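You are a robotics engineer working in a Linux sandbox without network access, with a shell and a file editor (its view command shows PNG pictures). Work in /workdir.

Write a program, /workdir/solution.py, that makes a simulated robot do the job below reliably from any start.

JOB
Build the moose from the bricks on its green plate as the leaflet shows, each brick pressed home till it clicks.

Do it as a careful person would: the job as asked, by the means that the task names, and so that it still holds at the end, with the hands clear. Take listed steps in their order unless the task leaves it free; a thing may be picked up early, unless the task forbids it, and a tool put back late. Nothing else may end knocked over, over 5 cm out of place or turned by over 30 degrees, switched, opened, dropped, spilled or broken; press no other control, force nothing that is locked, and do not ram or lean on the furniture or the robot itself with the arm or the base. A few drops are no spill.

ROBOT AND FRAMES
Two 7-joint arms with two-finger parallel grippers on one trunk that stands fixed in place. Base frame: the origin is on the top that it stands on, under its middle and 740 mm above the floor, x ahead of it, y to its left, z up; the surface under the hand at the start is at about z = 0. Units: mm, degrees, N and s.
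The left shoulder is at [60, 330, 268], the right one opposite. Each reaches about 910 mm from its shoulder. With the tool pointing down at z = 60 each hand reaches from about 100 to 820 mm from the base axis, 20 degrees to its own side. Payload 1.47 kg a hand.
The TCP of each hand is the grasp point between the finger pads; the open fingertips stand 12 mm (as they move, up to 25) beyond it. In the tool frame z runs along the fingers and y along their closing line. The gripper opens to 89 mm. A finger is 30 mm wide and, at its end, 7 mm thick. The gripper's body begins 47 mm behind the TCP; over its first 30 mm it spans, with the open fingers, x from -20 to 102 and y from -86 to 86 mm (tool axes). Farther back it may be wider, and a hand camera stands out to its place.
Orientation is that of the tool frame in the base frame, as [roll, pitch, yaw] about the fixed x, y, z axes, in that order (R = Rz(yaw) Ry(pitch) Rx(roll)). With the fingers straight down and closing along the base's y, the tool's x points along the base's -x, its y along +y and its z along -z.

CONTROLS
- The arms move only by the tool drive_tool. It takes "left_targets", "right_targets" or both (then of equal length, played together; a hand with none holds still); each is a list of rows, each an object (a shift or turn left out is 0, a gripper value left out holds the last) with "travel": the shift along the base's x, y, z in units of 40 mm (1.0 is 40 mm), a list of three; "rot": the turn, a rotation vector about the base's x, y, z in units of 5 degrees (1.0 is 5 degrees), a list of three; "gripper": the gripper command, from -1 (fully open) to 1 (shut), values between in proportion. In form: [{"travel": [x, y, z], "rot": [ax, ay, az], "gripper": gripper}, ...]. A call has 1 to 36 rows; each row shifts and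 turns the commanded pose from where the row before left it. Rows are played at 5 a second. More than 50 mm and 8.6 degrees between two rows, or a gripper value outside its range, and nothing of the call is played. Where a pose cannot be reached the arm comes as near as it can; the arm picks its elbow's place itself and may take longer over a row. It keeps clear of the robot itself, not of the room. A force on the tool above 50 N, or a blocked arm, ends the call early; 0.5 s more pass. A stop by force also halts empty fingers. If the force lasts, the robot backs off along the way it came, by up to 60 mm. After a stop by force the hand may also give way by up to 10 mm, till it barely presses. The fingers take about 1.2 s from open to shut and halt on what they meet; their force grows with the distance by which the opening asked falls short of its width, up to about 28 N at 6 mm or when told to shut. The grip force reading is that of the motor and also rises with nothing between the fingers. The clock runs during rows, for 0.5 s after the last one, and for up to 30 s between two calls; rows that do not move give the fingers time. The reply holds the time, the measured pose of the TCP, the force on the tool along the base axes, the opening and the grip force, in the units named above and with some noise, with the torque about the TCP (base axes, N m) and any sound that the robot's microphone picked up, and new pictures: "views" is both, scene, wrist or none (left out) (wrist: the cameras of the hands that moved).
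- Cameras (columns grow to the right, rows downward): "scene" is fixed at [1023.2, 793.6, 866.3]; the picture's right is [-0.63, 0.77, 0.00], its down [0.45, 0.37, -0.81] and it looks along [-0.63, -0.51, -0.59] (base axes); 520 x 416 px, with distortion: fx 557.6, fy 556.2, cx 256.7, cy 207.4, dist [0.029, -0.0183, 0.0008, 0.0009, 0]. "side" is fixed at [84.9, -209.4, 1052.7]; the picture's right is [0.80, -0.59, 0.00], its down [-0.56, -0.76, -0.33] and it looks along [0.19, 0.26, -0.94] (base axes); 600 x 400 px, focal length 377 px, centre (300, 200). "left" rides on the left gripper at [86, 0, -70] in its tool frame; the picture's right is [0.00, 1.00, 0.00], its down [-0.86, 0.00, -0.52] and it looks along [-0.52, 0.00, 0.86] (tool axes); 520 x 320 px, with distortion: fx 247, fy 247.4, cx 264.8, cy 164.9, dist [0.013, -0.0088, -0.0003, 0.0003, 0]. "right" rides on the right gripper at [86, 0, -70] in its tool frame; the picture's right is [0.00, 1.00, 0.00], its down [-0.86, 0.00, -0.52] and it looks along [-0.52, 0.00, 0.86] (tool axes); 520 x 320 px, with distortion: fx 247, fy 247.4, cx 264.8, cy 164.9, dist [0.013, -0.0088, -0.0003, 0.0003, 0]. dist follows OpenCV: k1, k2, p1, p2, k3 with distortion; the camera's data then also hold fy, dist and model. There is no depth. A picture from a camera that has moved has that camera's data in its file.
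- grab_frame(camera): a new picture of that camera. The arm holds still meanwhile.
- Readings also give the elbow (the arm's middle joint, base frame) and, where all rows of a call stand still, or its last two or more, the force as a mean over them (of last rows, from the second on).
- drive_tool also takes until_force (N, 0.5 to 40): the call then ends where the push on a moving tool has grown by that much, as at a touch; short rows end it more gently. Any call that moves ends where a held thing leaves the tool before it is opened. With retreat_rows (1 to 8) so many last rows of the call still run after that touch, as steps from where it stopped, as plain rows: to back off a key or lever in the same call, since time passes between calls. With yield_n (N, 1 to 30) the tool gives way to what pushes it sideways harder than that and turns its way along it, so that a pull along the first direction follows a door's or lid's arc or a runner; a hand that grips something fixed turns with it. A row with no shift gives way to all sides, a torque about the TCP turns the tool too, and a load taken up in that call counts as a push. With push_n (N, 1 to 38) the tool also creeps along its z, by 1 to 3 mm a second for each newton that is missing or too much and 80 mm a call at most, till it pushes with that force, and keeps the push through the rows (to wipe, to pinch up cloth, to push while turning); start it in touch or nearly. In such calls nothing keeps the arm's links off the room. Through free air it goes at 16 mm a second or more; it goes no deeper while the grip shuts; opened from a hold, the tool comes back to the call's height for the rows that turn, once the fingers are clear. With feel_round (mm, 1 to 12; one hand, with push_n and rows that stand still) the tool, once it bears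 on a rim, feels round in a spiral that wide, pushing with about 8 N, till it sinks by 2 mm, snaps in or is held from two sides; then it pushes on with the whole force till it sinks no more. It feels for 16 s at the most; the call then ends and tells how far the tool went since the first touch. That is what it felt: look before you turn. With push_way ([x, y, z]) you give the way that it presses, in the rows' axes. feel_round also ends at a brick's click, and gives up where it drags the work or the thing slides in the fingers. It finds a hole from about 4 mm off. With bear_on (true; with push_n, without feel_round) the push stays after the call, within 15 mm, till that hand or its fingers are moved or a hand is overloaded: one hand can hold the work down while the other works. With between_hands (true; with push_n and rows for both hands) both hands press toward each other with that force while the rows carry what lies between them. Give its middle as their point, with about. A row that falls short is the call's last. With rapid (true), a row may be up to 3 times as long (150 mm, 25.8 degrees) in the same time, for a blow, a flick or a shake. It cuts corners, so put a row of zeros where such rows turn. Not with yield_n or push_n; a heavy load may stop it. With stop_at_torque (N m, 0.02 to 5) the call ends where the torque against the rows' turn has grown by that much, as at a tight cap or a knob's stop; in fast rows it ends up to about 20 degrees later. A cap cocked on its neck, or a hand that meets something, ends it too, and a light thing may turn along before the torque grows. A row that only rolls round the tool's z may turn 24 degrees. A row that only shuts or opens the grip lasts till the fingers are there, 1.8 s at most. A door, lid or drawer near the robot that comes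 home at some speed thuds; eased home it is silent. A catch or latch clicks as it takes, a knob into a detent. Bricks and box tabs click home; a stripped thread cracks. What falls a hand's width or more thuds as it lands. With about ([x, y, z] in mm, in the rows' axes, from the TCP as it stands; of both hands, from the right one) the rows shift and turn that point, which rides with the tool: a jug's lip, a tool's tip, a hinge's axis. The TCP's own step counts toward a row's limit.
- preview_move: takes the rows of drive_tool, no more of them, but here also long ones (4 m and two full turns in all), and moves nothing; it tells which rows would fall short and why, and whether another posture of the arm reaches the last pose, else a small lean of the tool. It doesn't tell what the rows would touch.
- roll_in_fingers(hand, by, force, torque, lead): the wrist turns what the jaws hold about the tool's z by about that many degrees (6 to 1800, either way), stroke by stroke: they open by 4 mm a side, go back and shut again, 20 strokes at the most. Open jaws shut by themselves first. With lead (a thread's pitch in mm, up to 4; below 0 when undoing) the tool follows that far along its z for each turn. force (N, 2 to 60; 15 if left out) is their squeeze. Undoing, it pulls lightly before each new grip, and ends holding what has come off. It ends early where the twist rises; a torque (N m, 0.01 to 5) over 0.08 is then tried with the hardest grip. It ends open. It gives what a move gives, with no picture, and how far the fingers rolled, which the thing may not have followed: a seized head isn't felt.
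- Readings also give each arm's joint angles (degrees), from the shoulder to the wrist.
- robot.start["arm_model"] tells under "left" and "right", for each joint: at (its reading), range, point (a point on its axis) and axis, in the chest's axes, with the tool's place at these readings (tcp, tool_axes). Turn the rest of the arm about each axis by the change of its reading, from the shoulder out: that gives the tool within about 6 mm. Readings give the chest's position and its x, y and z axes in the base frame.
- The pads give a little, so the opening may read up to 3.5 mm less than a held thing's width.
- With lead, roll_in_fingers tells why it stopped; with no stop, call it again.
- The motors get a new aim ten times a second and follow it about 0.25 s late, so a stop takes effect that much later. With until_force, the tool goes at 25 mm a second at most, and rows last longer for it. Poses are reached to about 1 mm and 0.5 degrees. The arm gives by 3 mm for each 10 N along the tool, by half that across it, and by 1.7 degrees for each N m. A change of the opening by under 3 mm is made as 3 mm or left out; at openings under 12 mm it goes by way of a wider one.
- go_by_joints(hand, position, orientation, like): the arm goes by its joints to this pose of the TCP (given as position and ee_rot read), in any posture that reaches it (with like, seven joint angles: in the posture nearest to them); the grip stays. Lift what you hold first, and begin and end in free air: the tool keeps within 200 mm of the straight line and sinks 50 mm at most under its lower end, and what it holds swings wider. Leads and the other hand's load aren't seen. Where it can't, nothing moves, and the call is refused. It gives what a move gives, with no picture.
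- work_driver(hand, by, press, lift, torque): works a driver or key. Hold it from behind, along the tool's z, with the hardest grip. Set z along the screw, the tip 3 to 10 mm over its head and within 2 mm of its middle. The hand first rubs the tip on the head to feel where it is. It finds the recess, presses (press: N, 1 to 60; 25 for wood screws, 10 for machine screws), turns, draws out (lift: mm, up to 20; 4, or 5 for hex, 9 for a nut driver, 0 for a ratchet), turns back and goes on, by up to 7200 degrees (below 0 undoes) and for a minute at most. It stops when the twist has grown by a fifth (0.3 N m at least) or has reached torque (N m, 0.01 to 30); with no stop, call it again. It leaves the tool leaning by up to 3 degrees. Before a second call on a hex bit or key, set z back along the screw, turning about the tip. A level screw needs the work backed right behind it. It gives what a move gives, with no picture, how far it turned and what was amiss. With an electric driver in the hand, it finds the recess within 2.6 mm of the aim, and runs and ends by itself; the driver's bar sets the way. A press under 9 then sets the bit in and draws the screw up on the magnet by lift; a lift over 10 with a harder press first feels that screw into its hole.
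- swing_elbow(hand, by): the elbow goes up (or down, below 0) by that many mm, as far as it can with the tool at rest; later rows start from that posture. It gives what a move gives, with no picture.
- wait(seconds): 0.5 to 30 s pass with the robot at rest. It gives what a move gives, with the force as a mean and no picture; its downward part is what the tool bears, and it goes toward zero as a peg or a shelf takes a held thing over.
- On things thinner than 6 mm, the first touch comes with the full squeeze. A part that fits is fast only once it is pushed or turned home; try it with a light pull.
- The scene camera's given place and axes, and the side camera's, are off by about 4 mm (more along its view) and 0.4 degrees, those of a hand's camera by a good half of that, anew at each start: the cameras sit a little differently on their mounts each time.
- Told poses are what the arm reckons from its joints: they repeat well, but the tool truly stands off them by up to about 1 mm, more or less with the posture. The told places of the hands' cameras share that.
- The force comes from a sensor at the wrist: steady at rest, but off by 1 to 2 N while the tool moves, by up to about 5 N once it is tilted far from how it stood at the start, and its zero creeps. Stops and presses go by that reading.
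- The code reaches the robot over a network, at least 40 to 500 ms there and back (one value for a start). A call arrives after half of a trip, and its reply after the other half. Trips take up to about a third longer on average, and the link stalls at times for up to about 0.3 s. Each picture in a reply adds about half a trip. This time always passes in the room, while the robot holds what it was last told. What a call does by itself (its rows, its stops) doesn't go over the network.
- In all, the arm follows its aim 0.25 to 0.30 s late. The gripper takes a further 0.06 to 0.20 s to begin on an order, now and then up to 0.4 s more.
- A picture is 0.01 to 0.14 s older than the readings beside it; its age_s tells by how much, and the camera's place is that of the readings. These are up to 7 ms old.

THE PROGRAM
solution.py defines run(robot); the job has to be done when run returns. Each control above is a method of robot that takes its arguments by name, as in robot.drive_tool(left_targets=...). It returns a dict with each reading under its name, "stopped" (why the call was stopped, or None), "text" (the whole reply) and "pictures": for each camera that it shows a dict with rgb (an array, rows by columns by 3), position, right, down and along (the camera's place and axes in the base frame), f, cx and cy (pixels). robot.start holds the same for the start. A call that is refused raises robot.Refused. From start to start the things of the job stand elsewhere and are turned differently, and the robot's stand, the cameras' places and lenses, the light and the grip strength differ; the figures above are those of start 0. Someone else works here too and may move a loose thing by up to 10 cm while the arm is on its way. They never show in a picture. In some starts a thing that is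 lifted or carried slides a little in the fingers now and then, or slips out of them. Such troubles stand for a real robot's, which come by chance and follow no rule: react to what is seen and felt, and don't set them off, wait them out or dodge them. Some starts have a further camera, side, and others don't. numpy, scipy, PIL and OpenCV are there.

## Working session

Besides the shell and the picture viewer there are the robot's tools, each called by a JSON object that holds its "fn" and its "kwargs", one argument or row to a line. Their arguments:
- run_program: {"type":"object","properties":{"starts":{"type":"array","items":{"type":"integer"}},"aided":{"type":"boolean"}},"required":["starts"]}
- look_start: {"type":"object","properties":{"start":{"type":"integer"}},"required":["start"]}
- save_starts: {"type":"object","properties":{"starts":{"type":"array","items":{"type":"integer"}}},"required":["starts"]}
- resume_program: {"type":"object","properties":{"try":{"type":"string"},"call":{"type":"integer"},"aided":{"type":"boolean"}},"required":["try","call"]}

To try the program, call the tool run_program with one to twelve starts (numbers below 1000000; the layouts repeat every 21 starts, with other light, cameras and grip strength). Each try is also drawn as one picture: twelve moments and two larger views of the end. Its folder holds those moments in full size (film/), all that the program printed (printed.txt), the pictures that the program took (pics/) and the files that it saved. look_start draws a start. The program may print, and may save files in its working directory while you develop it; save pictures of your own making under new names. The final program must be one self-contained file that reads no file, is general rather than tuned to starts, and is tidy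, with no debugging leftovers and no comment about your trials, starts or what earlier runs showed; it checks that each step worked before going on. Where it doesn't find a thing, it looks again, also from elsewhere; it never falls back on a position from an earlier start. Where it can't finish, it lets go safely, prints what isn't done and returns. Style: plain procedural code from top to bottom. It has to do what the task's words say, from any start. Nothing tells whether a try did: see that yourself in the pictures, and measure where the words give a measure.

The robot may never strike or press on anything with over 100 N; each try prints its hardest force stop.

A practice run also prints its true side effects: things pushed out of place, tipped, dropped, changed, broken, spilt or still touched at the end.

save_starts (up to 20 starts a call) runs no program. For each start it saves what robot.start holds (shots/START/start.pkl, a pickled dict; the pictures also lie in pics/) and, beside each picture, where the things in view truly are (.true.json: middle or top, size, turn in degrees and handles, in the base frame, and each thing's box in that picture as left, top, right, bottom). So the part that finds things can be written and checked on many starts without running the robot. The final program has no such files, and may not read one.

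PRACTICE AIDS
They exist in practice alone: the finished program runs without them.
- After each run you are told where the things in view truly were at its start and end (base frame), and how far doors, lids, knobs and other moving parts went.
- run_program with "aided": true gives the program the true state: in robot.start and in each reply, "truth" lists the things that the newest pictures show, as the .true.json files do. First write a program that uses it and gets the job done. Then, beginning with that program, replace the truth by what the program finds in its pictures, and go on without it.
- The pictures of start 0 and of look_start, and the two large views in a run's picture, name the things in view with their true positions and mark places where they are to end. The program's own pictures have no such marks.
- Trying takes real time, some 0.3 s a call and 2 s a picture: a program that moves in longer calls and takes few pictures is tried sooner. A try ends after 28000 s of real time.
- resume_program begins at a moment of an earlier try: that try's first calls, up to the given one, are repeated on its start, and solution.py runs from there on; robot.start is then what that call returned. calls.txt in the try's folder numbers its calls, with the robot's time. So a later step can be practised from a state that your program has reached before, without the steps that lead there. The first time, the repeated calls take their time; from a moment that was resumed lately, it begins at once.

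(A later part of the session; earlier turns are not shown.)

```bash
cd /workdir/w && cat mot.py && cat hook.py && cat mk.sh
```

```text
# ---------------------------------------------------------------- the arms

def order(control, **arguments):
    NOW['reading'] = getattr(NOW['robot'], control)(**arguments)
    NOW['sounds'] = ' '.join(line for line in NOW['reading']['text'].splitlines() if line.startswith('heard'))
    NOW['joints'] += NOW['sounds'].count('click') - NOW['sounds'].count('pop')
    if any(l.startswith('heard') and l != 'heard: click' for l in heard()): note('  ', heard())  #dev
    return NOW['reading']


def tool_of(hand):
    reading = NOW['reading']
    return pose(reading[hand + '_position'], Rotation.from_euler('xyz', reading[hand + '_ee_rot'], degrees=True).as_matrix())


def width_of(hand):
    return NOW['reading'][hand + '_grip_width']


def force_of(hand):
    return np.array(NOW['reading'][hand + '_contact_force'])


def torque_of(hand):
    return np.array(NOW['reading'][hand + '_torque'])


def other_hand(hand):
    return 'left' if hand == 'right' else 'right'


def hanging(place, yaw):
    return pose(place, turn(Z * yaw) @ DOWN)


def posture(hand, frame):
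    """The wrist's distance and azimuth from the shoulder, the tool's height, its twist against the arm and its lean."""
    wrist = apply(frame, -WRIST * Z) - (SHOULDER[0], SHOULDER[1] * SIDE[hand], 0)
    azimuth = np.degrees(np.arctan2(wrist[1], wrist[0]))
    lean = unit(np.cross(-Z, frame[:3, 2])) * angle_between(-Z, frame[:3, 2])
    ahead = turn(-lean) @ frame[:3, 0]
    twist = (np.degrees(np.arctan2(ahead[1], ahead[0])) - azimuth + 180) % 360 - 180
    return np.r_[np.hypot(wrist[0], wrist[1]), azimuth, frame[2, 3], twist, lean]


def from_posture(hand, values):
    distance, azimuth, height, twist = values[:4]
    rotation = turn(values[4:]) @ turn(Z * (twist + azimuth + 180)) @ DOWN
    wrist = turn(Z * azimuth) @ X * distance + (SHOULDER[0], SHOULDER[1] * SIDE[hand], 0)
    return pose(np.r_[wrist[:2] + WRIST * rotation[:2, 2], height], rotation)


def between(hand, start, end, step=46, swing=8):
    """Poses from after start to end, swinging about the shoulder and never across the wrist's stop."""
    first = posture(hand, start)
    change = posture(hand, end) - first
    if abs(change[3]) > 345:
        change[3] -= 360 * np.sign(change[3])
    trial = [from_posture(hand, first + change * part) for part in np.linspace(0, 1, 9)]
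    steps = np.array([difference(b, a) for a, b in zip(trial, trial[1:])])
    count = int(8 * max(np.linalg.norm(steps[:, :3], axis=1).max() / step, np.linalg.norm(steps[:, 3:], axis=1).max() / swing)) + 1
    return [from_posture(hand, first + change * (k + 1) / count) for k in range(count)]


def rows_through(hand, frames, **pace):
    poses = [AIM[hand]]
    for frame in frames:
        poses += between(hand, poses[-1], frame, **pace)
    steps = [difference(b, a) for a, b in zip(poses, poses[1:])]
    return [{'travel': (step[:3] / 40).tolist(), 'rot': (step[3:] / 5).tolist()} for step in steps]


def in_reach(hand, frames):
    try:
        text = NOW['robot'].preview_move(**{hand + '_targets': rows_through(hand, frames, step=130, swing=35)})['text']
    except NOW['robot'].Refused:
        note('   refused', __import__('sys').exc_info()[1])  #dev
        return False
    NOW['preview'] = text  #dev
    return 'every row is in reach' in text


def command(hand, frames, width=None, step=46, **options):
    """Send the tool through poses; tells whether nothing stopped it."""
    rows = rows_through(hand, frames, step=step)
    if width is not None:
        rows[0]['gripper'] = 1 - 2 * width / OPEN
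    for first in range(0, len(rows), 36):
        if order('drive_tool', **{hand + '_targets': rows[first:first + 36]}, **options)['stopped']:
            if options.get('until_force', 9) > 2: note('  stopped', hand, NOW['reading']['stopped'][:90], np.round(difference(tool_of(hand), frames[-1]), 1))  #dev
            AIM[hand] = tool_of(hand)
            return False
    AIM[hand] = frames[-1]
    return True


def drive(hand, frames, width=None, step=46, **options):
    """Move the tool through poses in free air; tells whether it got to the last."""
    if not command(hand, frames, width, step, **options):
        return False
    miss = difference(tool_of(hand), frames[-1])
    if np.linalg.norm(miss[:3]) < 4 and np.linalg.norm(miss[3:]) < 2:
        return True
    note('  missed', hand, np.round(miss, 1), heard())  #dev
    AIM[hand] = tool_of(hand)
    return False


def steady(hand):
    """The motors follow their aim in coarse steps, so a reading at rest only draws the reckoned aim part of the way."""
    AIM[hand] = nudged(AIM[hand], 0.45 * difference(tool_of(hand), AIM[hand]))


def home_in(hand, frame):
    """Correct the tool's place till it lies over a pose."""
    for _ in range(4):
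        if np.linalg.norm(difference(tool_of(hand), frame)[:2]) < 0.45:
            break
        steady(hand)
        drive(hand, [frame])


def set_width(hand, width):
    order('drive_tool', **{hand + '_targets': [{'gripper': 1 - 2 * width / OPEN}]})


def go_by_joints(hand, frame):
    """Take a pose with the elbow up and in line with the hand."""
    _, azimuth, _, twist = posture(hand, frame)[:4]
    try:
        order('go_by_joints', hand=hand, position=frame[:3, 3].tolist(),
              orientation=Rotation.from_matrix(frame[:3, :3]).as_euler('xyz', degrees=True).tolist(),
              like=[-SIDE[hand] * azimuth, -15, 0, 125, 0, 70, SIDE[hand] * twist])
    except NOW['robot'].Refused:
        note('  joints refused', __import__('sys').exc_info()[1])  #dev
        return
    AIM[hand] = tool_of(hand)


def snapshot(hand):
    other = other_hand(hand)
    view = make_view(NOW['reading']['pictures'][hand], hand, tool_of(hand))
    blockers = hand_boxes(tool_of(hand), width_of(hand))[:6] + hand_boxes(tool_of(other), width_of(other)) + STAND
    keep(view, hand, blockers)  #dev
    return screened(view, blockers)


def look(hand):
    order('drive_tool', **{hand + '_targets': [{}]}, views='wrist')
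    steady(hand)
    return snapshot(hand)


# ---------------------------------------------------------------- keeping clear

def shape_boxes(name, frame, studs=STUD_HIGH, grow=0.0):
    a, b, h = SHAPES[name]['half'] + grow
    top = 2 * h - grow + studs
    if SHAPES[name]['sloped']:
        return [box(frame, (-a, -b, -grow), (PITCH - a, b, top)), box(frame, (-a, -b, -grow), (a, b, LIP + grow))] + [
            box(frame @ pose((a, 0, LIP + grow), turn(Y * np.degrees(np.arctan2(HIGH - LIP, 2 * a - PITCH)))),
                (-np.hypot(HIGH - LIP, 2 * a - PITCH), -b, -LIP), (0, b, 0))]
    if name == 'round':
        return drum(frame, a, -grow, top)
    return [box(frame, (-a, -b, -grow), (a, b, top))]


def seat(piece):
    """Where a piece of the leaflet belongs, in the plate's frame."""
    _, _, column, row, height, yaw = piece
    return pose(((column - 4.5) * PITCH, (row - 2.5) * PITCH, THIN + height), turn(Z * yaw))


def model_boxes(plate, built, **sizes):
    return shape_boxes('plate', plate, **sizes) + [part for piece in built for part in shape_boxes(piece[1], plate @ seat(piece), **sizes)]


def ground_boxes():
    frame, half = SCENE['mat']
    return [box(pose(), (-200, -900, -50), (900, 900, 0)), box(frame, (*-half - 3, 0), (*half + 3, MAT))]


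def obstacles(without=None):
    """The things on the table, as boxes."""
    leaflet = box(pose((mat_ends(SCENE['mat'])[1] - 4, SCENE['mat'][0][1, 3], 0), turn(Y * 25)), (0, -330, 0), (60, 330, 310))
    loose = [part for thing in SCENE['loose'] if thing is not without for part in shape_boxes(thing['shape'], thing['pose'])]
    return [leaflet] + loose + model_boxes(SCENE['plate'], SCENE['built'])


def gaps(boxes, others):
    """The gap from each box to the nearest of the others (below 0: they overlap), by separating axes."""
    first, first_half = map(np.array, zip(*boxes))
    second, second_half = map(np.array, zip(*others))
    apart = first[:, None, :3, 3] - second[:, :3, 3]
    outside = np.linalg.norm((np.abs(np.einsum('nmi,mij->nmj', apart, second[:, :3, :3])) - second_half).clip(0), axis=-1)
    n, m = np.nonzero(outside - np.linalg.norm(first_half, axis=1)[:, None] < FAR)
    one, two = first[n, :3, :3].transpose(0, 2, 1), second[m, :3, :3].transpose(0, 2, 1)
    axes = np.concatenate([one, two, unit(np.cross(one[:, :, None], two[:, None]).reshape(-1, 9, 3))], 1)
    spans = np.abs(axes @ one.transpose(0, 2, 1)) @ first_half[n, :, None] + np.abs(axes @ two.transpose(0, 2, 1)) @ second_half[m, :, None]
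    separation = np.where(np.linalg.norm(axes, axis=-1) > 0.5, (np.abs(axes @ apart[n, m, :, None]) - spans)[..., 0], -np.inf).max(1)
    nearest = np.full(len(first), float(FAR))
    np.minimum.at(nearest, n, separation)
    return nearest


def carried_boxes(tool, width, load):
    return hand_boxes(tool, width) + (shape_boxes(load['shape'], tool @ load['grip']) if load else [])


def route(hand, start, end, width, load, others):
    """Poses that lead from start to end as low as the things on the table allow, or None."""
    way = [start] + between(hand, start, end, 35, 16)
    others = others + ground_boxes()
    heights = []
    for frame in way[1:-1]:
        for height in range(LOW, 330, 15):
            boxes = carried_boxes(raised(frame, height - frame[2, 3]), width, load)
            if gaps(boxes, others).min() > 16 and gaps(boxes, STAND).min() > 2:
                heights.append(height)
                break
        else:
            return None
    heights = np.array([start[2, 3], *heights, end[2, 3]])
    needed = np.r_[0, heights[1:-1], 0]
    heights = np.maximum.reduce([heights, np.roll(needed, 1), np.roll(needed, -1)])
    heights = np.minimum(np.maximum.accumulate(heights), np.maximum.accumulate(heights[::-1])[::-1])
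    bends = [k for k in range(len(way)) if k in (0, len(way) - 1) or np.ptp(heights[k - 1:k + 2]) > 0.1]
    frames = [raised(way[k], heights[k] - way[k][2, 3]) for k in bends] + [end]
    return [frame for before, frame in zip([start] + frames, frames) if np.abs(difference(frame, before)).max() > 0.1] or [end]


def travel(hand, end, width=None):
    """Bring the hand and what it holds to a pose; tells whether it got there."""
    frames = route(hand, AIM[hand], end, width_of(hand) if width is None else width, SCENE['load'].get(hand), obstacles())
    return frames is not None and in_reach(hand, frames) and drive(hand, frames, width)


def park(hand):
    """Bring a hand to its place of rest and set its elbow."""
    values = posture(hand, hanging((REST[0], REST[1] * SIDE[hand], REST[2]), 0))
    values[3] = np.clip(posture(hand, AIM[hand])[3], -100, 100)
    rest = from_posture(hand, values)
    if np.linalg.norm(AIM[hand][:3, 3] - rest[:3, 3]) > 20:
        if not travel(hand, rest):
            note('  park by joints', hand, NOW.get('preview', '')[-200:])  #dev
            drive(hand, [backed(AIM[hand], 60)])
            drive(hand, [raised(AIM[hand], max(REST[2] - AIM[hand][2, 3], 0))])
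        go_by_joints(hand, rest)


def make_ready(hand):
    """Clear the way for a hand, and unwind its shoulder if it has to be."""
    park(other_hand(hand))
    if abs(NOW['reading'][hand + '_joint angles'][2]) > 70:
        note('  unwind', hand, NOW['reading'][hand + '_joint angles'])  #dev
        park(hand)


# ---- dev hook
import pickle as _pk, os as _os, glob as _gl, time as _tm
_T0 = _tm.time()
_N = {'view': 0, 'cp': 0}
np.set_printoptions(suppress=True, linewidth=200)
def note(*a):
    print(*[str(x).replace('  ', ' ').replace('  ', ' ') if isinstance(x, np.ndarray) else x for x in a], flush=True, file=open('log.txt', 'a'))
def heard():
    return [l[:260] for l in NOW['reading']['text'].split('\n') if not any(l.startswith(k) for k in ('left_', 'right_', 'chest', 'clock', 'truth', 'left joints', 'right joints'))]
def keep(view, hand, blockers):
    _os.makedirs('v', exist_ok=True)
    r = NOW['reading']
    if 'truth' in r: NOW['truth'] = r['truth']
    _pk.dump(dict(pic=r['pictures'][hand], hand=hand, tool=view['tool'], width=width_of(hand), blockers=blockers, MOUNT=dict(MOUNT), SCENE=SCENE, clock=r['clock'], truth=r.get('truth')), open('v/%03d.pkl' % _N['view'], 'wb'))
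    _N['view'] += 1
def against(name, frame):
    tag = 'v%d' % (_N['view'] - 1)
    T = NOW.get('truth')
    if not T: return tag
    c = apply(frame, Z * (SHAPES[name]['height'] + STUD_HIGH) / 2)
    T = [t for t in T if ('base plate' in t['name']) == (name == 'plate')]
    if not T: return tag
    t = min(T, key=lambda t: np.linalg.norm(t['centre'] - c))
    if np.linalg.norm(t['centre'] - c) > 15: return tag
    return tag + ' err %s %.1f' % (np.round(c - t['centre'], 1).tolist(), (np.degrees(np.arctan2(frame[1, 0], frame[0, 0])) - t['yaw'] + 45) % 90 - 45)
def checkpoint(tag, **more):
    _os.makedirs('cp', exist_ok=True)
    _pk.dump(dict(tag=tag, MOUNT=dict(MOUNT), AIM=AIM, SCENE=SCENE, more=more, joints=NOW['joints'], clock=NOW['reading']['clock']), open('cp/%07.1f_%s%d.pkl' % (NOW['reading']['clock'], tag, len(SCENE['built'])), 'wb'))
def resume():
    if NOW['reading']['clock'] < 1: return False
    c = _pk.load(open(open('/workdir/w/resume.txt').read().strip(), 'rb'))
    MOUNT.update(c['MOUNT']); SCENE.update(c['SCENE']); NOW['more'] = c['more']; AIM.update(c.get('AIM', {})); NOW['joints'] = c.get('joints', len(SCENE['built'])); SCENE.setdefault('fallen', set()); [t.setdefault('checked', False) for t in SCENE['loose']]
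    note('resumed', c['tag'], c['clock'], NOW['reading']['clock'])
    return True
def final_check():
    import resource
    (lambda *a: (note(*a), print(*a)))('END built', len(SCENE['built']), 'joints', NOW['joints'], 'clock', NOW['reading']['clock'], 'real', int(_tm.time() - _T0), 'cpu', int(_tm.process_time()), 'MB', resource.getrusage(0).ru_maxrss // 1024)
#!/bin/bash
# dev build: mk.sh [extra.py]
cd /workdir/w; cat vis.py mot.py main.py hook.py $1 > ../solution.py; python3 -m pyflakes ../solution.py 2>/dev/null; python3 -c "import ast;ast.parse(open('/workdir/solution.py').read())"
```

```bash
cd /workdir/w && sed -n 1,380p main.py
```

```text
# ---------------------------------------------------------------- looking over the table

def survey(height):
    """Pictures of the whole table, by both hands at once."""
    views = []
    for hand, side in SIDE.items():
        go_by_joints(hand, hanging((350, 480 * side, 300), 90 * side))
    for x, y, yaw in SURVEY:
        ends = {hand: hanging((x, y * side, height), yaw * side) for hand, side in SIDE.items()}
        rows = {hand: rows_through(hand, [ends[hand]]) for hand in SIDE}
        count = max(map(len, rows.values())) + 1
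        for first in range(0, count, 36):
            order('drive_tool', **{hand + '_targets': (rows[hand] + [{}] * count)[first:min(first + 36, count)] for hand in SIDE},
                  views='wrist' if first + 36 >= count else 'none')
        for hand in SIDE:
            AIM[hand] = ends[hand] if np.abs(difference(tool_of(hand), ends[hand])).max() < 2 else tool_of(hand)
            views.append(snapshot(hand))
    return views


def views_of(place, outlooks, hands):
    """Pictures of a place, each from about a given side and height, as far as these hands get there."""
    views = []
    for yaw, height in outlooks:
        options = []
        for hand, more, away in product(hands, (0, 30, -30), (0, 70, 140)):
            tool = hanging(place * [1, 1, 0] + Z * height - turn(Z * (yaw + more)) @ X * away, yaw + more)
            boxes = carried_boxes(tool, OPEN, SCENE['load'].get(hand))
            if within_reach(hand, tool) and gaps(boxes, obstacles() + STAND).min() > 20:
                options.append((effort(hand, tool) / 3 + abs(more) / 20 + away / 50 + 2 * (hand != SCENE['hand']), hand, tool))
        for _, hand, tool in sorted(options, key=lambda option: option[0])[:4]:
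            make_ready(hand)
            if travel(hand, tool, None if hand in SCENE['load'] else OPEN):
                SCENE['hand'] = hand
                views.append(look(hand))
                break
    return views


def model_edges(built):
    parts = [SHAPES['plate']['edges']]
    for piece in built:
        frame, edges = seat(piece), SHAPES[piece[1]]['edges']
        parts.append(np.c_[apply(frame, edges[:, :3]), (edges[:, 3:12].reshape(-1, 3) @ frame[:3, :3].T).reshape(-1, 9), edges[:, 12:]])
    return np.concatenate(parts)


def levelled(plate):
    """A plate whose middle is well on the mat lies flat on it."""
    if off_mat(SCENE['mat'], plate[:3, 3]) > -25:
        return plate
    return pose(np.r_[plate[:2, 3], MAT], turn(Z * np.degrees(np.arctan2(plate[1, 0], plate[0, 0]))))


def fit_model(views, start, built, hiding=(), near=None):
    """The pose of the plate with these pieces on it, truest near a place on it, and how well the views bear it out."""
    edges = model_edges(built)
    if near is not None:
        edges[:, 13] *= 1.5 / (1 + (np.linalg.norm(edges[:, :3] - near, axis=1) / 45) ** 2)

    def boxes(frame):
        return model_boxes(frame, built, studs=0, grow=-0.5) + list(hiding)

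    frame = refine(views, edges, levelled(start), [6, 6, 0.7, 0.2, 0.2, 6], (4, 3, 2, 1.5, 1, 1, 0.7), boxes)
    return frame, evidence(views, edges, frame, boxes(frame))[1]


def gauge(views, plate):
    """Calibrate the cameras on the plate, and take their height from the ground that it lies on."""
    plate = calibrate(views, plate)
    flat = off_mat(SCENE['mat'], plate[:3, 3]) < 0
    error = plate[2, 3] - MAT if flat else apply(plate, corners(SHAPES['plate']))[:, 2].min()
    for hand in SIDE:
        MOUNT[hand] = MOUNT[hand] @ pose(error * np.array([0, -0.514, 0.857]))
    return raised(plate, -error)


def take_stock():
    """Find the mat, the plate and the loose pieces, and calibrate the cameras on the plate; tells whether the plate is found."""
    for hand in SIDE:
        drive(hand, [raised(AIM[hand], 330 - AIM[hand][2, 3])])
    views = []
    for height in (200, 250):
        views += survey(height)
        SCENE['mat'] = find_mat(views)
        plate = find_plate(views)
        near = [view for hand in SIDE for view in best_views([view for view in views if view['hand'] == hand], plate[:3, 3], 6, 60)]
        if SCENE['mat'] is not None and near:
            SCENE['plate'] = gauge(near, plate)
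            note('gauged', evidence(near, SHAPES['plate']['edges'], SCENE['plate']))  #dev
            if evidence(near, SHAPES['plate']['edges'], SCENE['plate'])[1] > 0.08:
                break
        MOUNT.update({hand: pose() for hand in SIDE})
    else:
        return False
    close = []
    for hand in SIDE:
        azimuth = posture(hand, hanging(plate[:3, 3], 0))[1]
        close += views_of(plate[:3, 3], [(azimuth + 180 + twist * SIDE[hand], height) for twist, height in CALIBRATION], [hand])
    SCENE['plate'] = levelled(gauge(near + close, SCENE['plate']))
    SCENE['mat'] = find_mat(views)
    note('plate', np.round(SCENE['plate'][:3, 3], 1), against('plate', SCENE['plate']), len(close), [np.round(difference(MOUNT[h], pose()), 1).tolist() for h in SIDE])  #dev
    update_loose(views + close, work_region(SCENE['mat']), 48)
    for thing in SCENE['loose']:
        thing['checked'] = False
    return True


def update_loose(views, region, tries):
    """Strike off the loose things that the views don't bear out, and add those that they show in a region."""
    bricks = model_boxes(SCENE['plate'], SCENE['built'], grow=2)[1:]
    views = [screened(view, bricks) for view in views] if bricks else views
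    kept = []
    for thing in SCENE['loose']:
        showing = best_views(views, middle_of(SHAPES[thing['shape']], thing['pose']), 4)
        if len(showing) < 2 or refit(thing, showing)[1] > 0.12:
            kept.append(thing)
    known = kept + [{'shape': 'plate', 'pose': SCENE['plate']}]
    SCENE['loose'] = kept + [dict(thing, checked=True) for thing in find_things(views, SCENE['mat'], known, NAMES, region, tries)]
    wanted = sort_out()
    note('  loose', len(kept), [(t['shape'], np.round(t['pose'][:3, 3]).astype(int).tolist(), round(float(t['pose'][2, 2]), 2), round(float(t['mean']), 2)) for t in SCENE['loose'][len(kept):] if tries < 30 or t['mean'] < 0.2], 'missing', [k + len(SCENE['built']) for k, t in enumerate(wanted) if not t])  #dev
    SCENE['loose'] = [thing for thing in SCENE['loose'] if thing['mean'] > 0.25 or any(thing is other for other in wanted)]


def model_stands(views, hiding=(), near=None):
    """Whether the views show the model about where it was; if so, its pose is brought up to date."""
    plate, mean = fit_model(views, SCENE['plate'], SCENE['built'], hiding, near)
    edges = model_edges(SCENE['built'])
    scores = [evidence(views, edges, frame, model_boxes(frame, SCENE['built'], studs=0, grow=-0.5) + list(hiding))[1]
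              for frame in (plate @ pose(PITCH * way) for way in (0 * X, X, -X, Y, -Y))]
    note('  model', np.round(difference(plate, SCENE['plate']), 1), '%.2f' % mean, np.round(scores, 2), against('plate', plate))  #dev
    if mean < 0.13 or scores[0] < max(scores) - 0.04:
        return False
    SCENE['plate'] = levelled(plate)
    return True


def find_model(views):
    """Find the model anew; tells whether the views show it."""
    plate, edges = find_plate(views), model_edges(SCENE['built'])
    showing = best_views(views, plate[:3, 3], 4, 60)
    starts = [plate @ pose(PITCH * (i * X + j * Y), turn(Z * yaw)) for i, j, yaw in product((-1, 0, 1), (-1, 0, 1), (0, 180))]
    fits = [fit_model(showing, start, SCENE['built']) for start in starts] if showing else [(plate, 0)]
    plate, mean = max(fits, key=lambda fit: fit[1])
    note('  found model', np.round(difference(plate, SCENE['plate']), 1), '%.2f' % mean, against('plate', plate))  #dev
    if mean > 0.13:
        SCENE['plate'] = levelled(plate)
    return mean > 0.13


def search_height():
    return 240 if len(SCENE['built']) > 11 else 190


def views_around(place, hands=SIDE):
    return views_of(place, [(yaw, search_height()) for yaw in (180, 60, -60)], hands)


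def look_around(place, radius, earlier=()):
    """Look over a patch of the table again from three sides."""
    views = views_around(place) + list(earlier)
    if views:
        cells = grid_points(*AREA, CELL, 0)
        update_loose(views, work_region(SCENE['mat']) & (np.linalg.norm((cells - place)[..., :2], axis=-1) < radius), 12)


def inspect_model(hands):
    """Look at the model from three sides; where clicks are missing, strike off the pieces that aren't in their seats."""
    views = views_around(SCENE['plate'][:3, 3], hands)
    if not views or not (model_stands(views) or find_model(views)):
        return
    for piece in SCENE['built'][::-1]:
        boxes = model_boxes(SCENE['plate'], SCENE['built'], studs=0, grow=-0.5)
        mean = evidence(views, SHAPES[piece[1]]['edges'], SCENE['plate'] @ seat(piece), boxes)[1]
        note('   piece', LEAFLET.index(piece), '%.2f' % mean, bears(piece))  #dev
        if NOW['joints'] < len(SCENE['built']) and not bears(piece) and mean < 0.03:
            SCENE['built'].remove(piece)
            SCENE['fallen'].add(piece[1])


def look_everywhere():
    for hand in SIDE:
        park(hand)
    views = survey(search_height() + 10)
    if not model_stands(best_views(views, SCENE['plate'][:3, 3], 4, 60) or views):
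        find_model(views)
    update_loose(views, work_region(SCENE['mat']), 25)


def to_build():
    return [piece for piece in LEAFLET if piece not in SCENE['built']]


def sort_out():
    """Decide which loose thing is which of the pieces still to be built."""
    things = match_up(SCENE['loose'], to_build())
    for piece, thing in zip(to_build(), things):
        if thing:
            thing.update(shape=piece[1], pose=thing['options'][piece[1]]['pose'])
    return things


# ---------------------------------------------------------------- choosing grips

def within_reach(hand, tool):
    distance, _, _, twist = posture(hand, tool)[:4]
    return 170 < distance < 670 and abs(twist) < 160


def effort(hand, tool):
    distance, azimuth, _, twist = posture(hand, tool)[:4]
    return ((distance - 400) / 150) ** 2 + (twist / 110) ** 4 + (azimuth / 70) ** 2


def room(tool, span, opening, others):
    """The least gap that the hand keeps on its way in to a pose and as it shuts."""
    boxes = hand_boxes(tool, span)[:2] + hand_boxes(tool, opening) + hand_boxes(backed(tool, 35), opening) + hand_boxes(backed(tool, LOOK), opening)
    found = gaps(boxes, others + STAND)
    return min(found[:2].min(), found[2:4].min(), found[4:].min() - 3)


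def off_the_ground(tool, span, opening):
    return gaps(hand_boxes(tool, span) + hand_boxes(tool, opening)[:2], ground_boxes()).min() > 0.5


def opening_for(tool, span, others):
    """The room that the hand has at a grip, up to as much as it needs, and the opening that leaves it the most."""
    openings = [span + more for more in (8, 14) if off_the_ground(tool, span, span + more)]
    return max([(min(room(tool, span, opening, others), 5), opening) for opening in openings], default=(-1, span))


def building_grips(piece):
    """The tool's poses in a piece's frame from which it can be pressed on."""
    name = piece[1]
    shape = SHAPES[name]
    slide = {'2x4': -8, 'slope': -3, 'long slope': -4}.get(name, 0)
    tips = {'flat': 2.2, 'round': MAT + 1.3}.get(name, 7)
    return [hanging((slide, 0, tips + finger_reach(2 * shape['half'][1])), yaw) for yaw in range(0, 360, {'round': 30, '2x2': 90}.get(name, 180))]


def spins(name):
    return [pose(rotation=turn(Z * yaw)) for yaw in range(0, 360, SHAPES[name]['repeat'] or 30)]


def building_plans(thing, piece):
    """Ways to take a thing straight to its seat, the easiest first."""
    name, plans = piece[1], []
    span = 2 * SHAPES[name]['half'][1]
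    if thing['pose'][2, 2] < 0.8:
        return plans
    others = obstacles(thing)
    for grip in building_grips(piece):
        end = SCENE['plate'] @ seat(piece) @ grip
        end_room = gaps(hand_boxes(raised(end, 2.5 * (name == 'flat')), span + 7), others + STAND).min()
        for spin in spins(name) * int(end_room > -0.5):
            start = thing['pose'] @ spin @ grip
            hands = [hand for hand in SIDE if within_reach(hand, start) and within_reach(hand, end)]
            start_room, opening = opening_for(start, span, others) if hands else (0, 0)
            for hand in hands * int(start_room > 1.5):
                cost = effort(hand, start) + effort(hand, end) - 0.5 * start_room - 0.5 * min(end_room, 2)
                cost += abs(posture(hand, start)[3] - posture(hand, end)[3]) / 200 + (hand != SCENE['hand']) * 0.8
                plans.append({'hand': hand, 'grip': spin @ grip, 'held': inverse(spin @ grip), 'span': span, 'wide': span,
                              'opening': opening, 'end': end, 'cost': cost, 'spin': spin})
    return sorted(plans, key=lambda plan: plan['cost'])


def turns_to_go(name, rotation):
    """How many quarter turns in the fingers set a piece upright."""
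    axis = np.abs(rotation[2]).argmax()
    if axis == 2:
        return 0 if rotation[2, 2] > 0 else 2
    if SHAPES[name]['sloped']:
        return 1 if axis == 0 and rotation[2, 0] > 0 else 2 if axis == 1 else 3
    return 1 if axis == 0 or SHAPES[name]['long'] < 6 else 2


def covered(name, grip, span):
    """How much of a piece's side a pad covers, in square mm."""
    shape = SHAPES[name]
    steps = np.linspace(-0.9, 0.9, 10)
    spots = np.array(np.meshgrid(steps, steps, steps)).reshape(3, -1).T * shape['half'] * ([0, 0, 1] if name == 'round' else 1) + Z * shape['half'][2]
    solid = spots[:, 2] < (np.interp(spots[:, 0], [PITCH - shape['half'][0], shape['half'][0]], [HIGH, LIP]) if shape['sloped'] else np.inf)
    x, _, z = apply(inverse(grip), spots).T
    return (solid & (np.abs(x) < 15) & (np.abs(z - finger_reach(span) + 15) < 15)).mean() * 8 * shape['half'].prod() / span


def resting_grips(name, frame, rolls):
    """Every way to take a resting piece; a short one may be taken askew, as the jaws then turn it square."""
    shape = SHAPES[name]
    half, up = shape['half'], np.abs(frame[2, :3]).argmax()
    downward = -np.sign(frame[2, up]) * np.eye(3)[up]
    if name == 'round':
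        lines = turn(np.outer(range(0, 360, 20), Z)) @ Y if up == 2 else [Z, -Z, np.cross(Z, downward), np.cross(downward, Z)]
    else:
        lines = [sign * np.eye(3)[k] for k in range(3) for sign in (1, -1) if k != up and half[k] < 35 and (k > 0 or not shape['sloped'])]
    skews = (0, 20, -20, 38, -38) if name == '2x2' else (0,) if name == 'round' and up == 2 else (0, 18, -18)
    for line in lines:
        studs = STUD_HIGH * abs(line[2])
        span = 2 * (half[0] if name == 'round' and not studs else np.abs(line) @ half) + studs
        level = pose(Z * (half[2] + studs / 2), np.c_[np.cross(line, downward), line, downward])
        length = np.abs(level[:3, 0]) @ half
        slides = (0, -6, 6) + (12 - length, length - 12) * int(length > 20)
        for pitch, slide, skew, roll in product(range(-60, 61, 15), slides, skews, rolls):
            askew = turn(Z * skew) @ turn(X * roll)
            wide = np.abs(askew[:, 1]) @ [2 * min(length + abs(slide), 20), span, 2 * half[up]]
            for rise in (0, 4, 8):
                depth = min(half[up] - 2 - 15 * abs(np.sin(np.radians(pitch))), 6) - rise
                tool = backed(pose(Z * depth, turn(Y * pitch)), finger_reach(span))
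                grip, square = level @ pose(X * slide, askew) @ tool, level @ pose(X * slide) @ tool
                if off_the_ground(frame @ grip, span, wide + 8):
                    cover = covered(name, square, span)
                    if cover > (15 if name == 'flat' else 70):
                        yield {'grip': grip, 'held': inverse(square), 'span': span, 'wide': wide,
                               'cost': abs(skew) / 25 + abs(slide) / 30 - min(cover, 300) / 100}
                    break


def free_spots(thing):
    """Places on the mat with room around them, the handiest first."""
    cells = grid_points((150, -400), (520, 400), 15, MAT).reshape(-1, 3)
    radius = SHAPES[thing['shape']]['radius']
    free = np.minimum(footprint(SHAPES['plate'], SCENE['plate'], cells) - 50, -off_mat(SCENE['mat'], cells))
    for other in SCENE['loose']:
        if other is not thing:
            free = np.minimum(free, footprint(SHAPES[other['shape']], other['pose'], cells))
    cost = np.linalg.norm(cells - thing['pose'][:3, 3], axis=1) / 3 + np.linalg.norm(cells - SCENE['plate'][:3, 3], axis=1) / 2
    cost += np.abs(cells[:, 0] - 350) / 2 + 8 * (radius + 45 - free).clip(0)
    spots = []
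    for cell in cells[cost.argsort()]:
        if all(np.linalg.norm(cell - spot) > 70 for spot in spots) and len(spots) < 6:
            spots.append(cell)
    return spots


def leans_for(name, held):
    """The turns of the tool at which a held piece lies level, nearest to upright first."""
    x, _, z = held[:3, np.abs(held[1, :3]).argmin()]
    pitch = np.degrees(np.arctan2(-x, z)) % 90
    leans = [DOWN @ turn(Y * lean) for lean in (pitch, pitch - 90) if abs(lean) < 62]
    return sorted(leans, key=lambda lean: turns_to_go(name, lean @ held[:3, :3]))


def setting_down(hand, name, held, span, lean, spots, others):
    """The tool's pose that sets a held piece down on one of the spots, and how far it then drops."""
    for spot in spots:
        ends = [resting(SHAPES[name], turn(Z * yaw) @ lean @ held[:3, :3], spot, MAT) @ inverse(held) for yaw in range(0, 360, 30)]
        for end in sorted(ends, key=lambda end: effort(hand, end))[:5]:
            drop = max(0, 1 - gaps(hand_boxes(end, span), ground_boxes()).min())
            if within_reach(hand, end) and room(raised(end, drop), span, span + 10, others) > 5:
                return raised(end, drop), drop
    return None, np.inf


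def moving_plans(thing, gain, rolls=(0,)):
    """Ways to take a thing to a free spot on the mat and bring it so many turns nearer to upright, the easiest first."""
    name, frame = thing['shape'], thing['pose']
    others, spots, plans = obstacles(thing), free_spots(thing), []
    turns = turns_to_go(name, frame[:3, :3]) - gain
    for plan in resting_grips(name, frame, rolls) if turns >= 0 else []:
        start = frame @ plan['grip']
        hands = [hand for hand in SIDE if within_reach(hand, start)]
        leans = [lean for lean in leans_for(name, plan['held']) if turns_to_go(name, lean @ plan['held'][:3, :3]) <= turns]
        start_room, opening = opening_for(start, plan['wide'], others) if hands and leans else (0, 0)
        if start_room > 0.5:
            cost = plan['cost'] + (angle_between(start[:3, 2], -Z) / 30) ** 2 - start_room - gaps(hand_boxes(start, opening), STAND).min() / 4
            plans += [dict(plan, hand=hand, opening=opening, lean=lean, cost=cost + effort(hand, start)) for hand in hands for lean in leans]
    for plan in sorted(plans, key=lambda plan: plan['cost']):
        end, drop = setting_down(plan['hand'], name, plan['held'], plan['span'], plan['lean'], spots, others)
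        if drop < 8:
            yield dict(plan, end=end)


def thumb_grips(piece):
    """The tool's poses in the plate's frame with the fingertips on a seated piece's studs, and the opening for them."""
    shape = SHAPES[piece[1]]
    top, width, yaw = apply(seat(piece), shape['studs'].mean(0)), 0, piece[5] + 90
    if piece in ANTLERS:
        across = apply(seat(twin_of(piece)), shape['studs'].mean(0))
```

```bash
cd /workdir/w && sed -n 380,743p main.py; cat exp.py
```

```text
        across = apply(seat(twin_of(piece)), shape['studs'].mean(0))
        top, width, yaw = (top + across) / 2, np.linalg.norm(top - across) - 10, 0
    elif not shape['sloped']:
        top, width, yaw = studs_under(piece).mean(0) + Z * shape['height'], 12, piece[5]
    grips = [hanging(top + Z * (STUD_HIGH + finger_reach(width)), yaw + more) for more in (0, 180)]
    return [grip for grip in grips if gaps(hand_boxes(raised(grip, 3), width), model_boxes(pose(), SCENE['built'])).min() > 0], width


def first_feasible(plans, thing, most):
    """The first plan that the arm can follow; of plans that are nearly alike only one is tried."""
    tried = []
    for plan in plans:
        if not any(plan['hand'] == other['hand'] and np.linalg.norm(difference(plan['grip'], other['grip'])[3:]) < 10 for other in tried):
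            if feasible(plan, thing):
                return plan
            tried.append(plan)
            if len(tried) == most:
                break
    return None


def feasible(plan, thing):
    """Whether the arm can follow a plan from where it stands."""
    hand, start = plan['hand'], thing['pose'] @ plan['grip']
    above, over = backed(start, LOOK), raised(plan['end'], HOVER)
    load = {'shape': thing['shape'], 'grip': plan['held']}
    make_ready(hand)
    there = route(hand, AIM[hand], above, plan['opening'], None, obstacles())
    onward = route(hand, backed(start, LIFT), over, plan['span'], load, obstacles(thing))
    good = bool(there and onward) and in_reach(hand, there + [start, backed(start, LIFT)] + onward + [plan['end']])
    if not good: note('   no', hand[0], np.round(posture(hand, start)).astype(int), round(plan['wide'] - plan['span']), NOW['preview'][NOW['preview'].find('(row'):][1:70].replace('the arm would ', '') if there and onward else (bool(there), bool(onward)))  #dev
    return good


# ---------------------------------------------------------------- handling

def refit(thing, views):
    """A loose thing's pose by close views, and how well they bear it out: as a mean, and as a sum."""
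    shape = SHAPES[thing['shape']]
    leaning = grounded(shape, thing['pose'], SCENE['mat']) is None
    freedom = [4, 4, 2, 4, 4, 8] if leaning else [5, 5, 0.5, 0.2, 0.2, 10]
    frame = refine(views, shape['edges'], thing['pose'], freedom, (4, 3, 2, 1.5, 1, 1, 0.7))
    score, mean = evidence(views, shape['edges'], frame)
    return frame, mean, score


def recognise(thing, view):
    """Bring a thing's pose up to date by a close view; tells whether it can be trusted."""
    view = screened(view, model_boxes(SCENE['plate'], SCENE['built'], grow=2)[1:])
    frame, mean, score = refit(thing, [view])
    checked, thing['checked'] = thing['checked'], False
    rivals = [] if checked else guesses([view], middle_of(SHAPES[thing['shape']], thing['pose']), SCENE['mat'], NAMES)
    note('  seen', np.round(difference(frame, thing['pose']), 1), '%.2f %.0f' % (mean, score), against(thing['shape'], frame), checked, ['%s %.0f' % (r['shape'], r['score']) for r in sorted(rivals, key=lambda r: -r['score']) if overlap(r, thing)][:2])  #dev
    if mean > 0.12 and not any(rival['score'] > 1.2 * score and rival['mean'] > mean and overlap(rival, thing) for rival in rivals):
        thing['pose'] = thing['options'][thing['shape']]['pose'] = frame
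        return True
    return checked


def holding(hand):
    return hand in SCENE['load'] and width_of(hand) > SCENE['load'][hand]['span'] - 5


def descend(hand, grip, short):
    """Bring the open fingers down round a piece; they may meet the ground so much short of the grip."""
    if not drive(hand, [backed(grip, 24)]):
        return False
    if drive(hand, [grip], step=5, until_force=4):
        return True
    return np.linalg.norm(difference(AIM[hand], grip)[:3]) < short and drive(hand, [backed(AIM[hand], 1.5)])


def pick(plan, thing):
    """Take a loose thing as planned; tells whether the hand holds it."""
    hand, expected = plan['hand'], thing['pose']
    SCENE['hand'] = hand
    if not travel(hand, backed(expected @ plan['grip'], LOOK), plan['opening']):
        return False
    view = look(hand)
    if not recognise(thing, view):
        forget(thing)
        look_around(expected[:3, 3], 150, [view])
        return False
    change = difference(thing['pose'], expected)
    if np.linalg.norm(change[:3]) > 6 or np.linalg.norm(change[3:]) > 8:
        return False
    forget(thing)
    start = thing['pose'] @ plan['grip']
    if descend(hand, start, 0.3 * SHAPES[thing['shape']]['height']):
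        set_width(hand, max(plan['span'] - 8, 0))
        if abs(width_of(hand) - plan['span'] + 1) > 1.5 or NOW['reading'][hand + '_gripper_force'] < 20 or len(SCENE['built']) == 0: note('  shut', width_of(hand), NOW['reading'][hand + '_gripper_force'], force_of(hand))  #dev
        if plan['span'] - 3.5 < width_of(hand) < plan['wide'] + 1.5:
            SCENE['load'][hand] = dict(thing, grip=squared(inverse(tool_of(hand)) @ thing['pose'], plan['held']), span=plan['span'])
            return drive(hand, [backed(start, LIFT)], step=25)
        set_width(hand, plan['opening'])
    drive(hand, [backed(AIM[hand], 45)])
    look_around(expected[:3, 3], 150)
    return False


def forget(thing):
    SCENE['loose'] = [other for other in SCENE['loose'] if other is not thing]


def squared(seen, planned):
    """The pads centre a piece and square it; along them it stays where it was."""
    change = difference(seen, planned)
    return nudged(planned, change * [1, 0, 1, 0, 1, 0])


def fit_load(view, load):
    """The held piece's pose in the tool's frame, looked for farther along the pads if it has slid."""
    edges, tool, fits = SHAPES[load['shape']]['edges'], view['tool'], []
    for slide, sink in [(0, 0), (4, 0), (-4, 0), (0, 4), (8, 0), (-8, 0)]:
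        start = tool @ pose((slide, 0, sink)) @ load['grip']
        frame = refine([view], edges, start, [3, 1, 0.7, 0.3, 2, 0.3], (2, 1.5, 1, 1, 0.7), axes=tool[:3, :3])
        fits.append((evidence([view], edges, frame)[1] - 0.12 * bool(fits), inverse(tool) @ frame))
    mean, grip = max(fits, key=lambda fit: fit[0])
    note('  load', np.round(difference(grip, load['grip']), 1), np.round([f[0] for f in fits], 2) if mean < 0.3 or mean > fits[0][0] else '%.2f' % mean)  #dev
    return grip


def sidestep(piece):
    """The way, in the plate's frame, that leads a piece away from a neighbour in its own layer."""
    for other in SCENE['built']:
        apart = seat(piece)[:3, 3] - seat(other)[:3, 3]
        if abs(apart[1]) + abs(apart[2]) < 1 and abs(apart[0]) < SHAPES[piece[1]]['half'][0] + SHAPES[other[1]]['half'][0] + 1:
            return unit(apart)
    return np.zeros(3)


def studs_under(piece):
    """The studs that take a piece, in the plate's frame."""
    studs = []
    for name, frame in [('plate', pose())] + [(other[1], seat(other)) for other in SCENE['built']]:
        studs += list(apply(frame, SHAPES[name]['studs']))
    studs = np.array(studs)
    return studs[(np.abs(studs[:, 2] - seat(piece)[2, 3]) < 1) & (footprint(SHAPES[piece[1]], seat(piece), studs) < 0)]


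def bears(piece):
    """Whether another piece of the model stands on this one."""
    studs = apply(seat(piece), SHAPES[piece[1]]['studs'])
    return any(np.linalg.norm(studs - stud, axis=1).min() < 1 for other in SCENE['built'] for stud in studs_under(other))


def twin_of(piece):
    return ANTLERS[ANTLERS.index(piece) ^ 1]


def push_home(hand, seated, pivot, limit, joints, enough, hinge=0 * X):
    """Press toward a pose in short steps, free of side force and of torque about a hinge, and rock a little at the end,
    till so many pieces have clicked or the tool is low enough; tells its height over the pose."""
    normal, start, zero, idle = SCENE['plate'][:3, 2], tool_of(hand)[:3, 3], force_of(hand), torque_of(hand)
    outward = turn(Z * posture(hand, seated)[1]) @ X
    rocks = [X, -X + Y, -X - Y, X - Y, X + Y, -X]
    height = (start - seated[:3, 3]) @ normal
    depth, slant = height - max(-1.5, STUD_HIGH - limit / 3), min(limit / 15, 1.2)
    log, t0 = [], torque_of(hand)  #dev
    for _ in range(16):
        force, moved, rock = force_of(hand) - zero, tool_of(hand)[:3, 3] - start, np.zeros(3)
        if force @ normal > 0.87 * limit:
            if not rocks or height > 2:
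                break
            rock = 0.8 * rocks.pop(0)
        aside = 0.25 * force - 0.6 * moved - slant * outward
        step = aside - normal * (aside @ normal + depth)
        give = 1.3 * hinge * (hinge @ (torque_of(hand) - idle + np.cross(start + moved - pivot, force) / 1000))
        went = command(hand, [pose(pivot + step, turn(rock + give)) @ pose(-pivot) @ AIM[hand]], step=3.5)
        height = (tool_of(hand) - seated)[:3, 3] @ normal
        log.append('%.1f/%.0f' % (height, (force_of(hand) - zero) @ normal) + 'r' * int(rock.any()) + ('(%.2f)' % ((torque_of(hand) - t0) @ SCENE['plate'][:3, 0]) if len(SCENE['built']) and SCENE['built'][-1][0] == 'beige' else '') + NOW['sounds'][6:].upper())  #dev
        if not went or NOW['joints'] >= joints or 'pop' in NOW['sounds'] or height < enough:
            break
        depth = np.clip(0.4 * (limit - (force_of(hand) - zero) @ normal), 0, 3.4)
        slant = 0.25 * depth
    note('  push', ' '.join(log), 'from', np.round((start - seated[:3, 3])[:2], 1), 'drift', np.round(tool_of(hand)[:2, 3] - start[:2], 1), np.round(force_of(hand)[:2], 1))  #dev
    command(hand, [pose(tool_of(hand)[:3, 3] + 0.15 * (force_of(hand) - zero) * [1, 1, 0], seated[:3, :3])], step=6)
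    return height


def press_on(plan, piece):
    """Carry the held piece to its seat and push it onto its studs; tells whether it is on them.
    A hard push on one antler would pry the thin plate off, so those are only set on here."""
    hand = plan['hand']
    load, target = SCENE['load'][hand], seat(piece)
    load['grip'] = load['grip'] @ plan['spin']
    NOW['joints'] = min(NOW['joints'], len(SCENE['built']))
    limit, enough = min(14 + 3.2 * len(studs_under(piece)), 42), 2.4 if piece[1] == 'flat' else -4
    if piece in ANTLERS:
        limit, enough = 4 + 2.1 * len(studs_under(piece)), 1.5

    def tool_at(height, aside=0.0):
        return SCENE['plate'] @ pose(Z * height + aside * sidestep(piece)) @ target @ inverse(load['grip'])

    def line_up(bearing):
        view = look(hand)
        if not holding(hand):
            return False
        grip = fit_load(view, load)
        if not model_stands([view], shape_boxes(piece[1], view['tool'] @ grip, grow=0.5), target[:3, 3]):
            drive(hand, [raised(AIM[hand], 40)], step=20)
            inspect_model([hand])
            return False
        load['grip'] = pose(grip[:3, 3], load['grip'][:3, :3])
        if bearing:
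            frame = view['tool'] @ load['grip']
            frame = raised(frame, STUD_HIGH - difference(frame, SCENE['plate'] @ target)[2])
            frame = refine([view], SHAPES[piece[1]]['edges'], frame, [2, 2, 0.05, 0.1, 0.1, 0.3], (1.5, 1, 1, 0.7))
            note('  bearing', np.round(difference(frame, SCENE['plate'] @ target), 1), np.round(difference(inverse(view['tool']) @ frame, load['grip']), 1))  #dev
            load['grip'][:3, 3] = (inverse(view['tool']) @ frame)[:3, 3]
        return True

    if not travel(hand, tool_at(HOVER)) or not line_up(False):
        return False
    if sidestep(piece).any() and not (drive(hand, [tool_at(HOVER - 3, 2)]) and drive(hand, [tool_at(8, 2)], step=5, until_force=3)):
        return False
    checkpoint('press', plan=plan, piece=piece)  #dev
    for tried, (along, across) in enumerate(RETRIES):
        shift, joints = pose((along, across, 0)), len(SCENE['built']) + 1
        if not drive(hand, [tool_at(7) @ shift], step=10):
            return False
        home_in(hand, tool_at(7) @ shift)
        pivot = apply(SCENE['plate'], studs_under(piece).mean(0))
        if push_home(hand, tool_at(0), pivot, limit + 0.5 * min(tried, 3), joints, enough) < 2.8 or NOW['joints'] >= joints:
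            set_width(hand, load['span'] + 7)
            del SCENE['load'][hand]
            drive(hand, [raised(AIM[hand], 35)], step=20)
            return True
        if not line_up(True):
            return False
    return False


def thumb_press(piece, joints):
    """Press on a piece of the model with the fingertips, on an antler together with its twin, till so many pieces have clicked."""
    grips, width = thumb_grips(piece)
    options = [(hand, grip, SCENE['plate'] @ grip) for hand in SIDE for grip in grips]
    options = [(effort(hand, tool) + abs(posture(hand, tool)[3] - posture(hand, AIM[hand])[3]) / 60 + 3 * (hand != SCENE['hand']), hand, grip)
               for hand, grip, tool in options if within_reach(hand, tool)]
    for _, hand, grip in sorted(options, key=lambda option: option[0]):
        make_ready(hand)
        if not travel(hand, SCENE['plate'] @ raised(grip, HOVER), width):
            continue
        SCENE['hand'] = hand
        set_width(hand, width)
        if not model_stands([look(hand)], near=grip[:3, 3]):
            inspect_model(SIDE)
        elif drive(hand, [SCENE['plate'] @ raised(grip, 7)], step=10):
            seated = SCENE['plate'] @ grip
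            limit = min(20 + 3.2 * len(studs_under(piece)) * (1 + (piece in ANTLERS)), 42)
            push_home(hand, seated, apply(seated, Z * finger_reach(width)), limit, joints, -4, SCENE['plate'][:3, 0] * (piece in ANTLERS))
            drive(hand, [raised(AIM[hand], 35)], step=20)
        return


def secure():
    """Press on the model, the newest piece first, till each piece has clicked; a lone antler waits for its twin."""
    for piece in SCENE['built'][::-1] + SCENE['built'][-1:]:
        waiting = [other for other in SCENE['built'] if other in ANTLERS and twin_of(other) not in SCENE['built']]
        joints = len(SCENE['built']) - len(waiting)
        if NOW['joints'] >= joints:
            return
        if piece in SCENE['built'] and piece not in waiting:
            thumb_press(piece, joints)
    if NOW['joints'] < joints:
        inspect_model(SIDE)


def put_down(hand, end):
    """Set the held piece down on a free spot."""
    load = SCENE['load'][hand]
    shape = SHAPES[load['shape']]
    if not travel(hand, raised(end, HOVER)) or not drive(hand, [raised(end, 8)], step=20):
        return
    drive(hand, [raised(end, -3)], step=2, until_force=2)
    frame = tool_of(hand) @ load['grip']
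    set_width(hand, width_of(hand) + 11)
    del SCENE['load'][hand]
    drive(hand, [backed(AIM[hand], LIFT)], step=20)
    load['pose'] = resting(shape, (end @ load['grip'])[:3, :3], middle_of(shape, frame), MAT)
    load['options'] = {load['shape']: dict(load['options'][load['shape']], pose=load['pose'], score=load['score'])}
    SCENE['loose'].append(load)


def free_hand(hand):
    """After a step that failed: set down what the hand still holds, or look for what it has lost."""
    load = SCENE['load'][hand]
    drive(hand, [raised(AIM[hand], 30)], step=15)
    if holding(hand):
        load['pose'] = AIM[hand] @ load['grip']
        lean = leans_for(load['shape'], load['grip'])[0]
        end, _ = setting_down(hand, load['shape'], load['grip'], load['span'], lean, free_spots(load), obstacles())
        if end is not None:
            put_down(hand, end)
    if hand in SCENE['load'] and not holding(hand):
        note('  LOST', np.round(AIM[hand][:3, 3]))  #dev
        del SCENE['load'][hand]
        SCENE['fallen'].add(load['shape'])
        look_around(AIM[hand][:3, 3], 170)


def in_the_way(piece, thing):
    """A loose thing that keeps the fingers from a piece's seat, or None."""
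    end = SCENE['plate'] @ seat(piece) @ building_grips(piece)[0]
    boxes = hand_boxes(end, 2 * SHAPES[piece[1]]['half'][1] + 7)[:6] + shape_boxes(piece[1], SCENE['plate'] @ seat(piece))
    return next((other for other in SCENE['loose'] if other is not thing and gaps(boxes, shape_boxes(other['shape'], other['pose'])).min() < 2), None)


def move_aside(thing):
    """Take a thing to a free spot, turning it upright if need be; tells whether there was a way to."""
    plan = (first_feasible(moving_plans(thing, 1), thing, 30) or first_feasible(moving_plans(thing, 0), thing, 50)
            or first_feasible(moving_plans(thing, 0, (14, -14)), thing, 50))
    if plan: note('  move', thing['shape'], plan['hand'], np.round(posture(plan['hand'], thing['pose'] @ plan['grip'])).astype(int), round(plan['wide'] - plan['span']), np.round(plan['end'][:3, 3]), NOW['reading']['clock'])  #dev
    if plan and pick(plan, thing):
        put_down(plan['hand'], plan['end'])
    return plan is not None


def next_step():
    """One try at the next piece of the leaflet; tells whether it is on the model."""
    for hand in list(SCENE['load']):
        free_hand(hand)
    piece, thing = to_build()[0], sort_out()[0]
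    if thing is None:
        look_everywhere()
        return False
    plan = first_feasible(building_plans(thing, piece), thing, 5)
    note(LEAFLET.index(piece), *piece[:2], np.round(thing['pose'][:3, 3]), plan and '%s %.1f' % (plan['hand'], plan['cost']), 't', NOW['reading']['clock'], int(_tm.time() - _T0))  #dev
    if plan is None:
        thing = in_the_way(piece, thing) or thing
        near = [other for other in SCENE['loose'] if other is not thing and np.linalg.norm(difference(other['pose'], thing['pose'])[:2]) < 90]
        if not any(move_aside(other) for other in [thing] + near):
            forget(thing)
            look_around(thing['pose'][:3, 3], 80)
        return False
    if not (pick(plan, thing) and press_on(plan, piece)):
        return False
    SCENE['built'].append(piece)
    secure()
    return True


def run(robot):
    NOW.update(robot=robot, reading=robot.start, joints=0)
    AIM.update({hand: tool_of(hand) for hand in SIDE})
    SCENE.update(loose=[], built=[], fallen=set(), load={}, hand='left')
    if not resume() and not take_stock():  #dev: if not take_stock():
        print('Not done: the green plate was not found, so nothing is built.')
        return
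    failures = 0
    for _ in range(6 * len(LEAFLET)):
        checkpoint('step')  #dev
        if not to_build() or failures == 12:
            break
        failures = 0 if next_step() else failures + 1
    for hand in list(SCENE['load']):
        free_hand(hand)
    for hand in SIDE:
        park(hand)
    for piece in to_build():
        print('Not done: the %s %s piece is not on the model.' % piece[:2])
    if NOW['joints'] < len(SCENE['built']):
        print('Not done: %d of the pieces on the model did not click.' % (len(SCENE['built']) - NOW['joints']))
    final_check()  #dev
def run(robot):
    s = int(_os.getcwd().split('start')[-1])
    NOW.update(robot=robot, reading=robot.start, joints=0)
    AIM.update({hand: tool_of(hand) for hand in SIDE})
    SCENE.update(loose=[], built=[], fallen=set(), load={}, hand='left')
    take_stock()
    LEAFLET[:] = [('brown', '2x6', 3.5, 1.5, 0, 0), ('beige', 'round', 6, 1, HIGH, 0), ('beige', 'round', 1, 2, HIGH, 0)]
    ANTLERS[:] = []
    rng = np.random.default_rng(s)
    real = press_on
    def probe(plan, piece):
        if piece[1] != 'round': return real(plan, piece)
        hand = plan['hand']; load, target = SCENE['load'][hand], seat(piece)
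        load['grip'] = load['grip'] @ plan['spin']
        tool_at = lambda h: SCENE['plate'] @ pose(Z * h) @ target @ inverse(load['grip'])
        def line():
            view = look(hand); grip = fit_load(view, load)
            model_stands([view], shape_boxes(piece[1], view['tool'] @ grip, grow=0.5), target[:3, 3])
            load['grip'] = pose(grip[:3, 3], load['grip'][:3, :3])
        if not travel(hand, tool_at(HOVER)): return False
        line()
        for k in range(28):
            r, a = 1.5 * np.sqrt(rng.uniform()) * (k > 0), rng.uniform(0, 6.283)
            sh = pose((r * np.cos(a), r * np.sin(a), 0))
            drive(hand, [tool_at(7) @ sh], step=10); home_in(hand, tool_at(7) @ sh)
            z, p0 = force_of(hand), tool_of(hand); seated = tool_at(0); out = turn(Z * posture(hand, seated)[1]) @ X
            h = p0[2, 3] - seated[2, 3]
            command(hand, [pose(-0.4 * out - Z * (h - 2.4)) @ AIM[hand]], step=3.5)
            o0, o1 = (inverse(seated) @ p0)[:3, 3], (inverse(seated) @ tool_of(hand))[:3, 3]
            f = (force_of(hand) - z) @ seated[:3, :3]
            note('PROBE', s, LEAFLET.index(piece), hand, *np.round(np.r_[o0[:2], o1[:2], -o1[2], f, (out @ seated[:3, :3])[:2]], 2))
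            if k > 20 and -o1[2] < 3.3: break
            drive(hand, [raised(AIM[hand], 6)])
            if -o1[2] < 3.8: drive(hand, [tool_at(HOVER)]); line()
        push_home(hand, tool_at(0), apply(SCENE['plate'], studs_under(piece).mean(0)), 8, len(SCENE['built']) + 1, -4)
        set_width(hand, load['span'] + 7); del SCENE['load'][hand]; drive(hand, [raised(AIM[hand], 35)], step=20)
        NOW['joints'] = len(SCENE['built']) + 1
        return True
    globals()['press_on'] = probe
    for _ in range(9):
        if to_build(): next_step()
    final_check()
```

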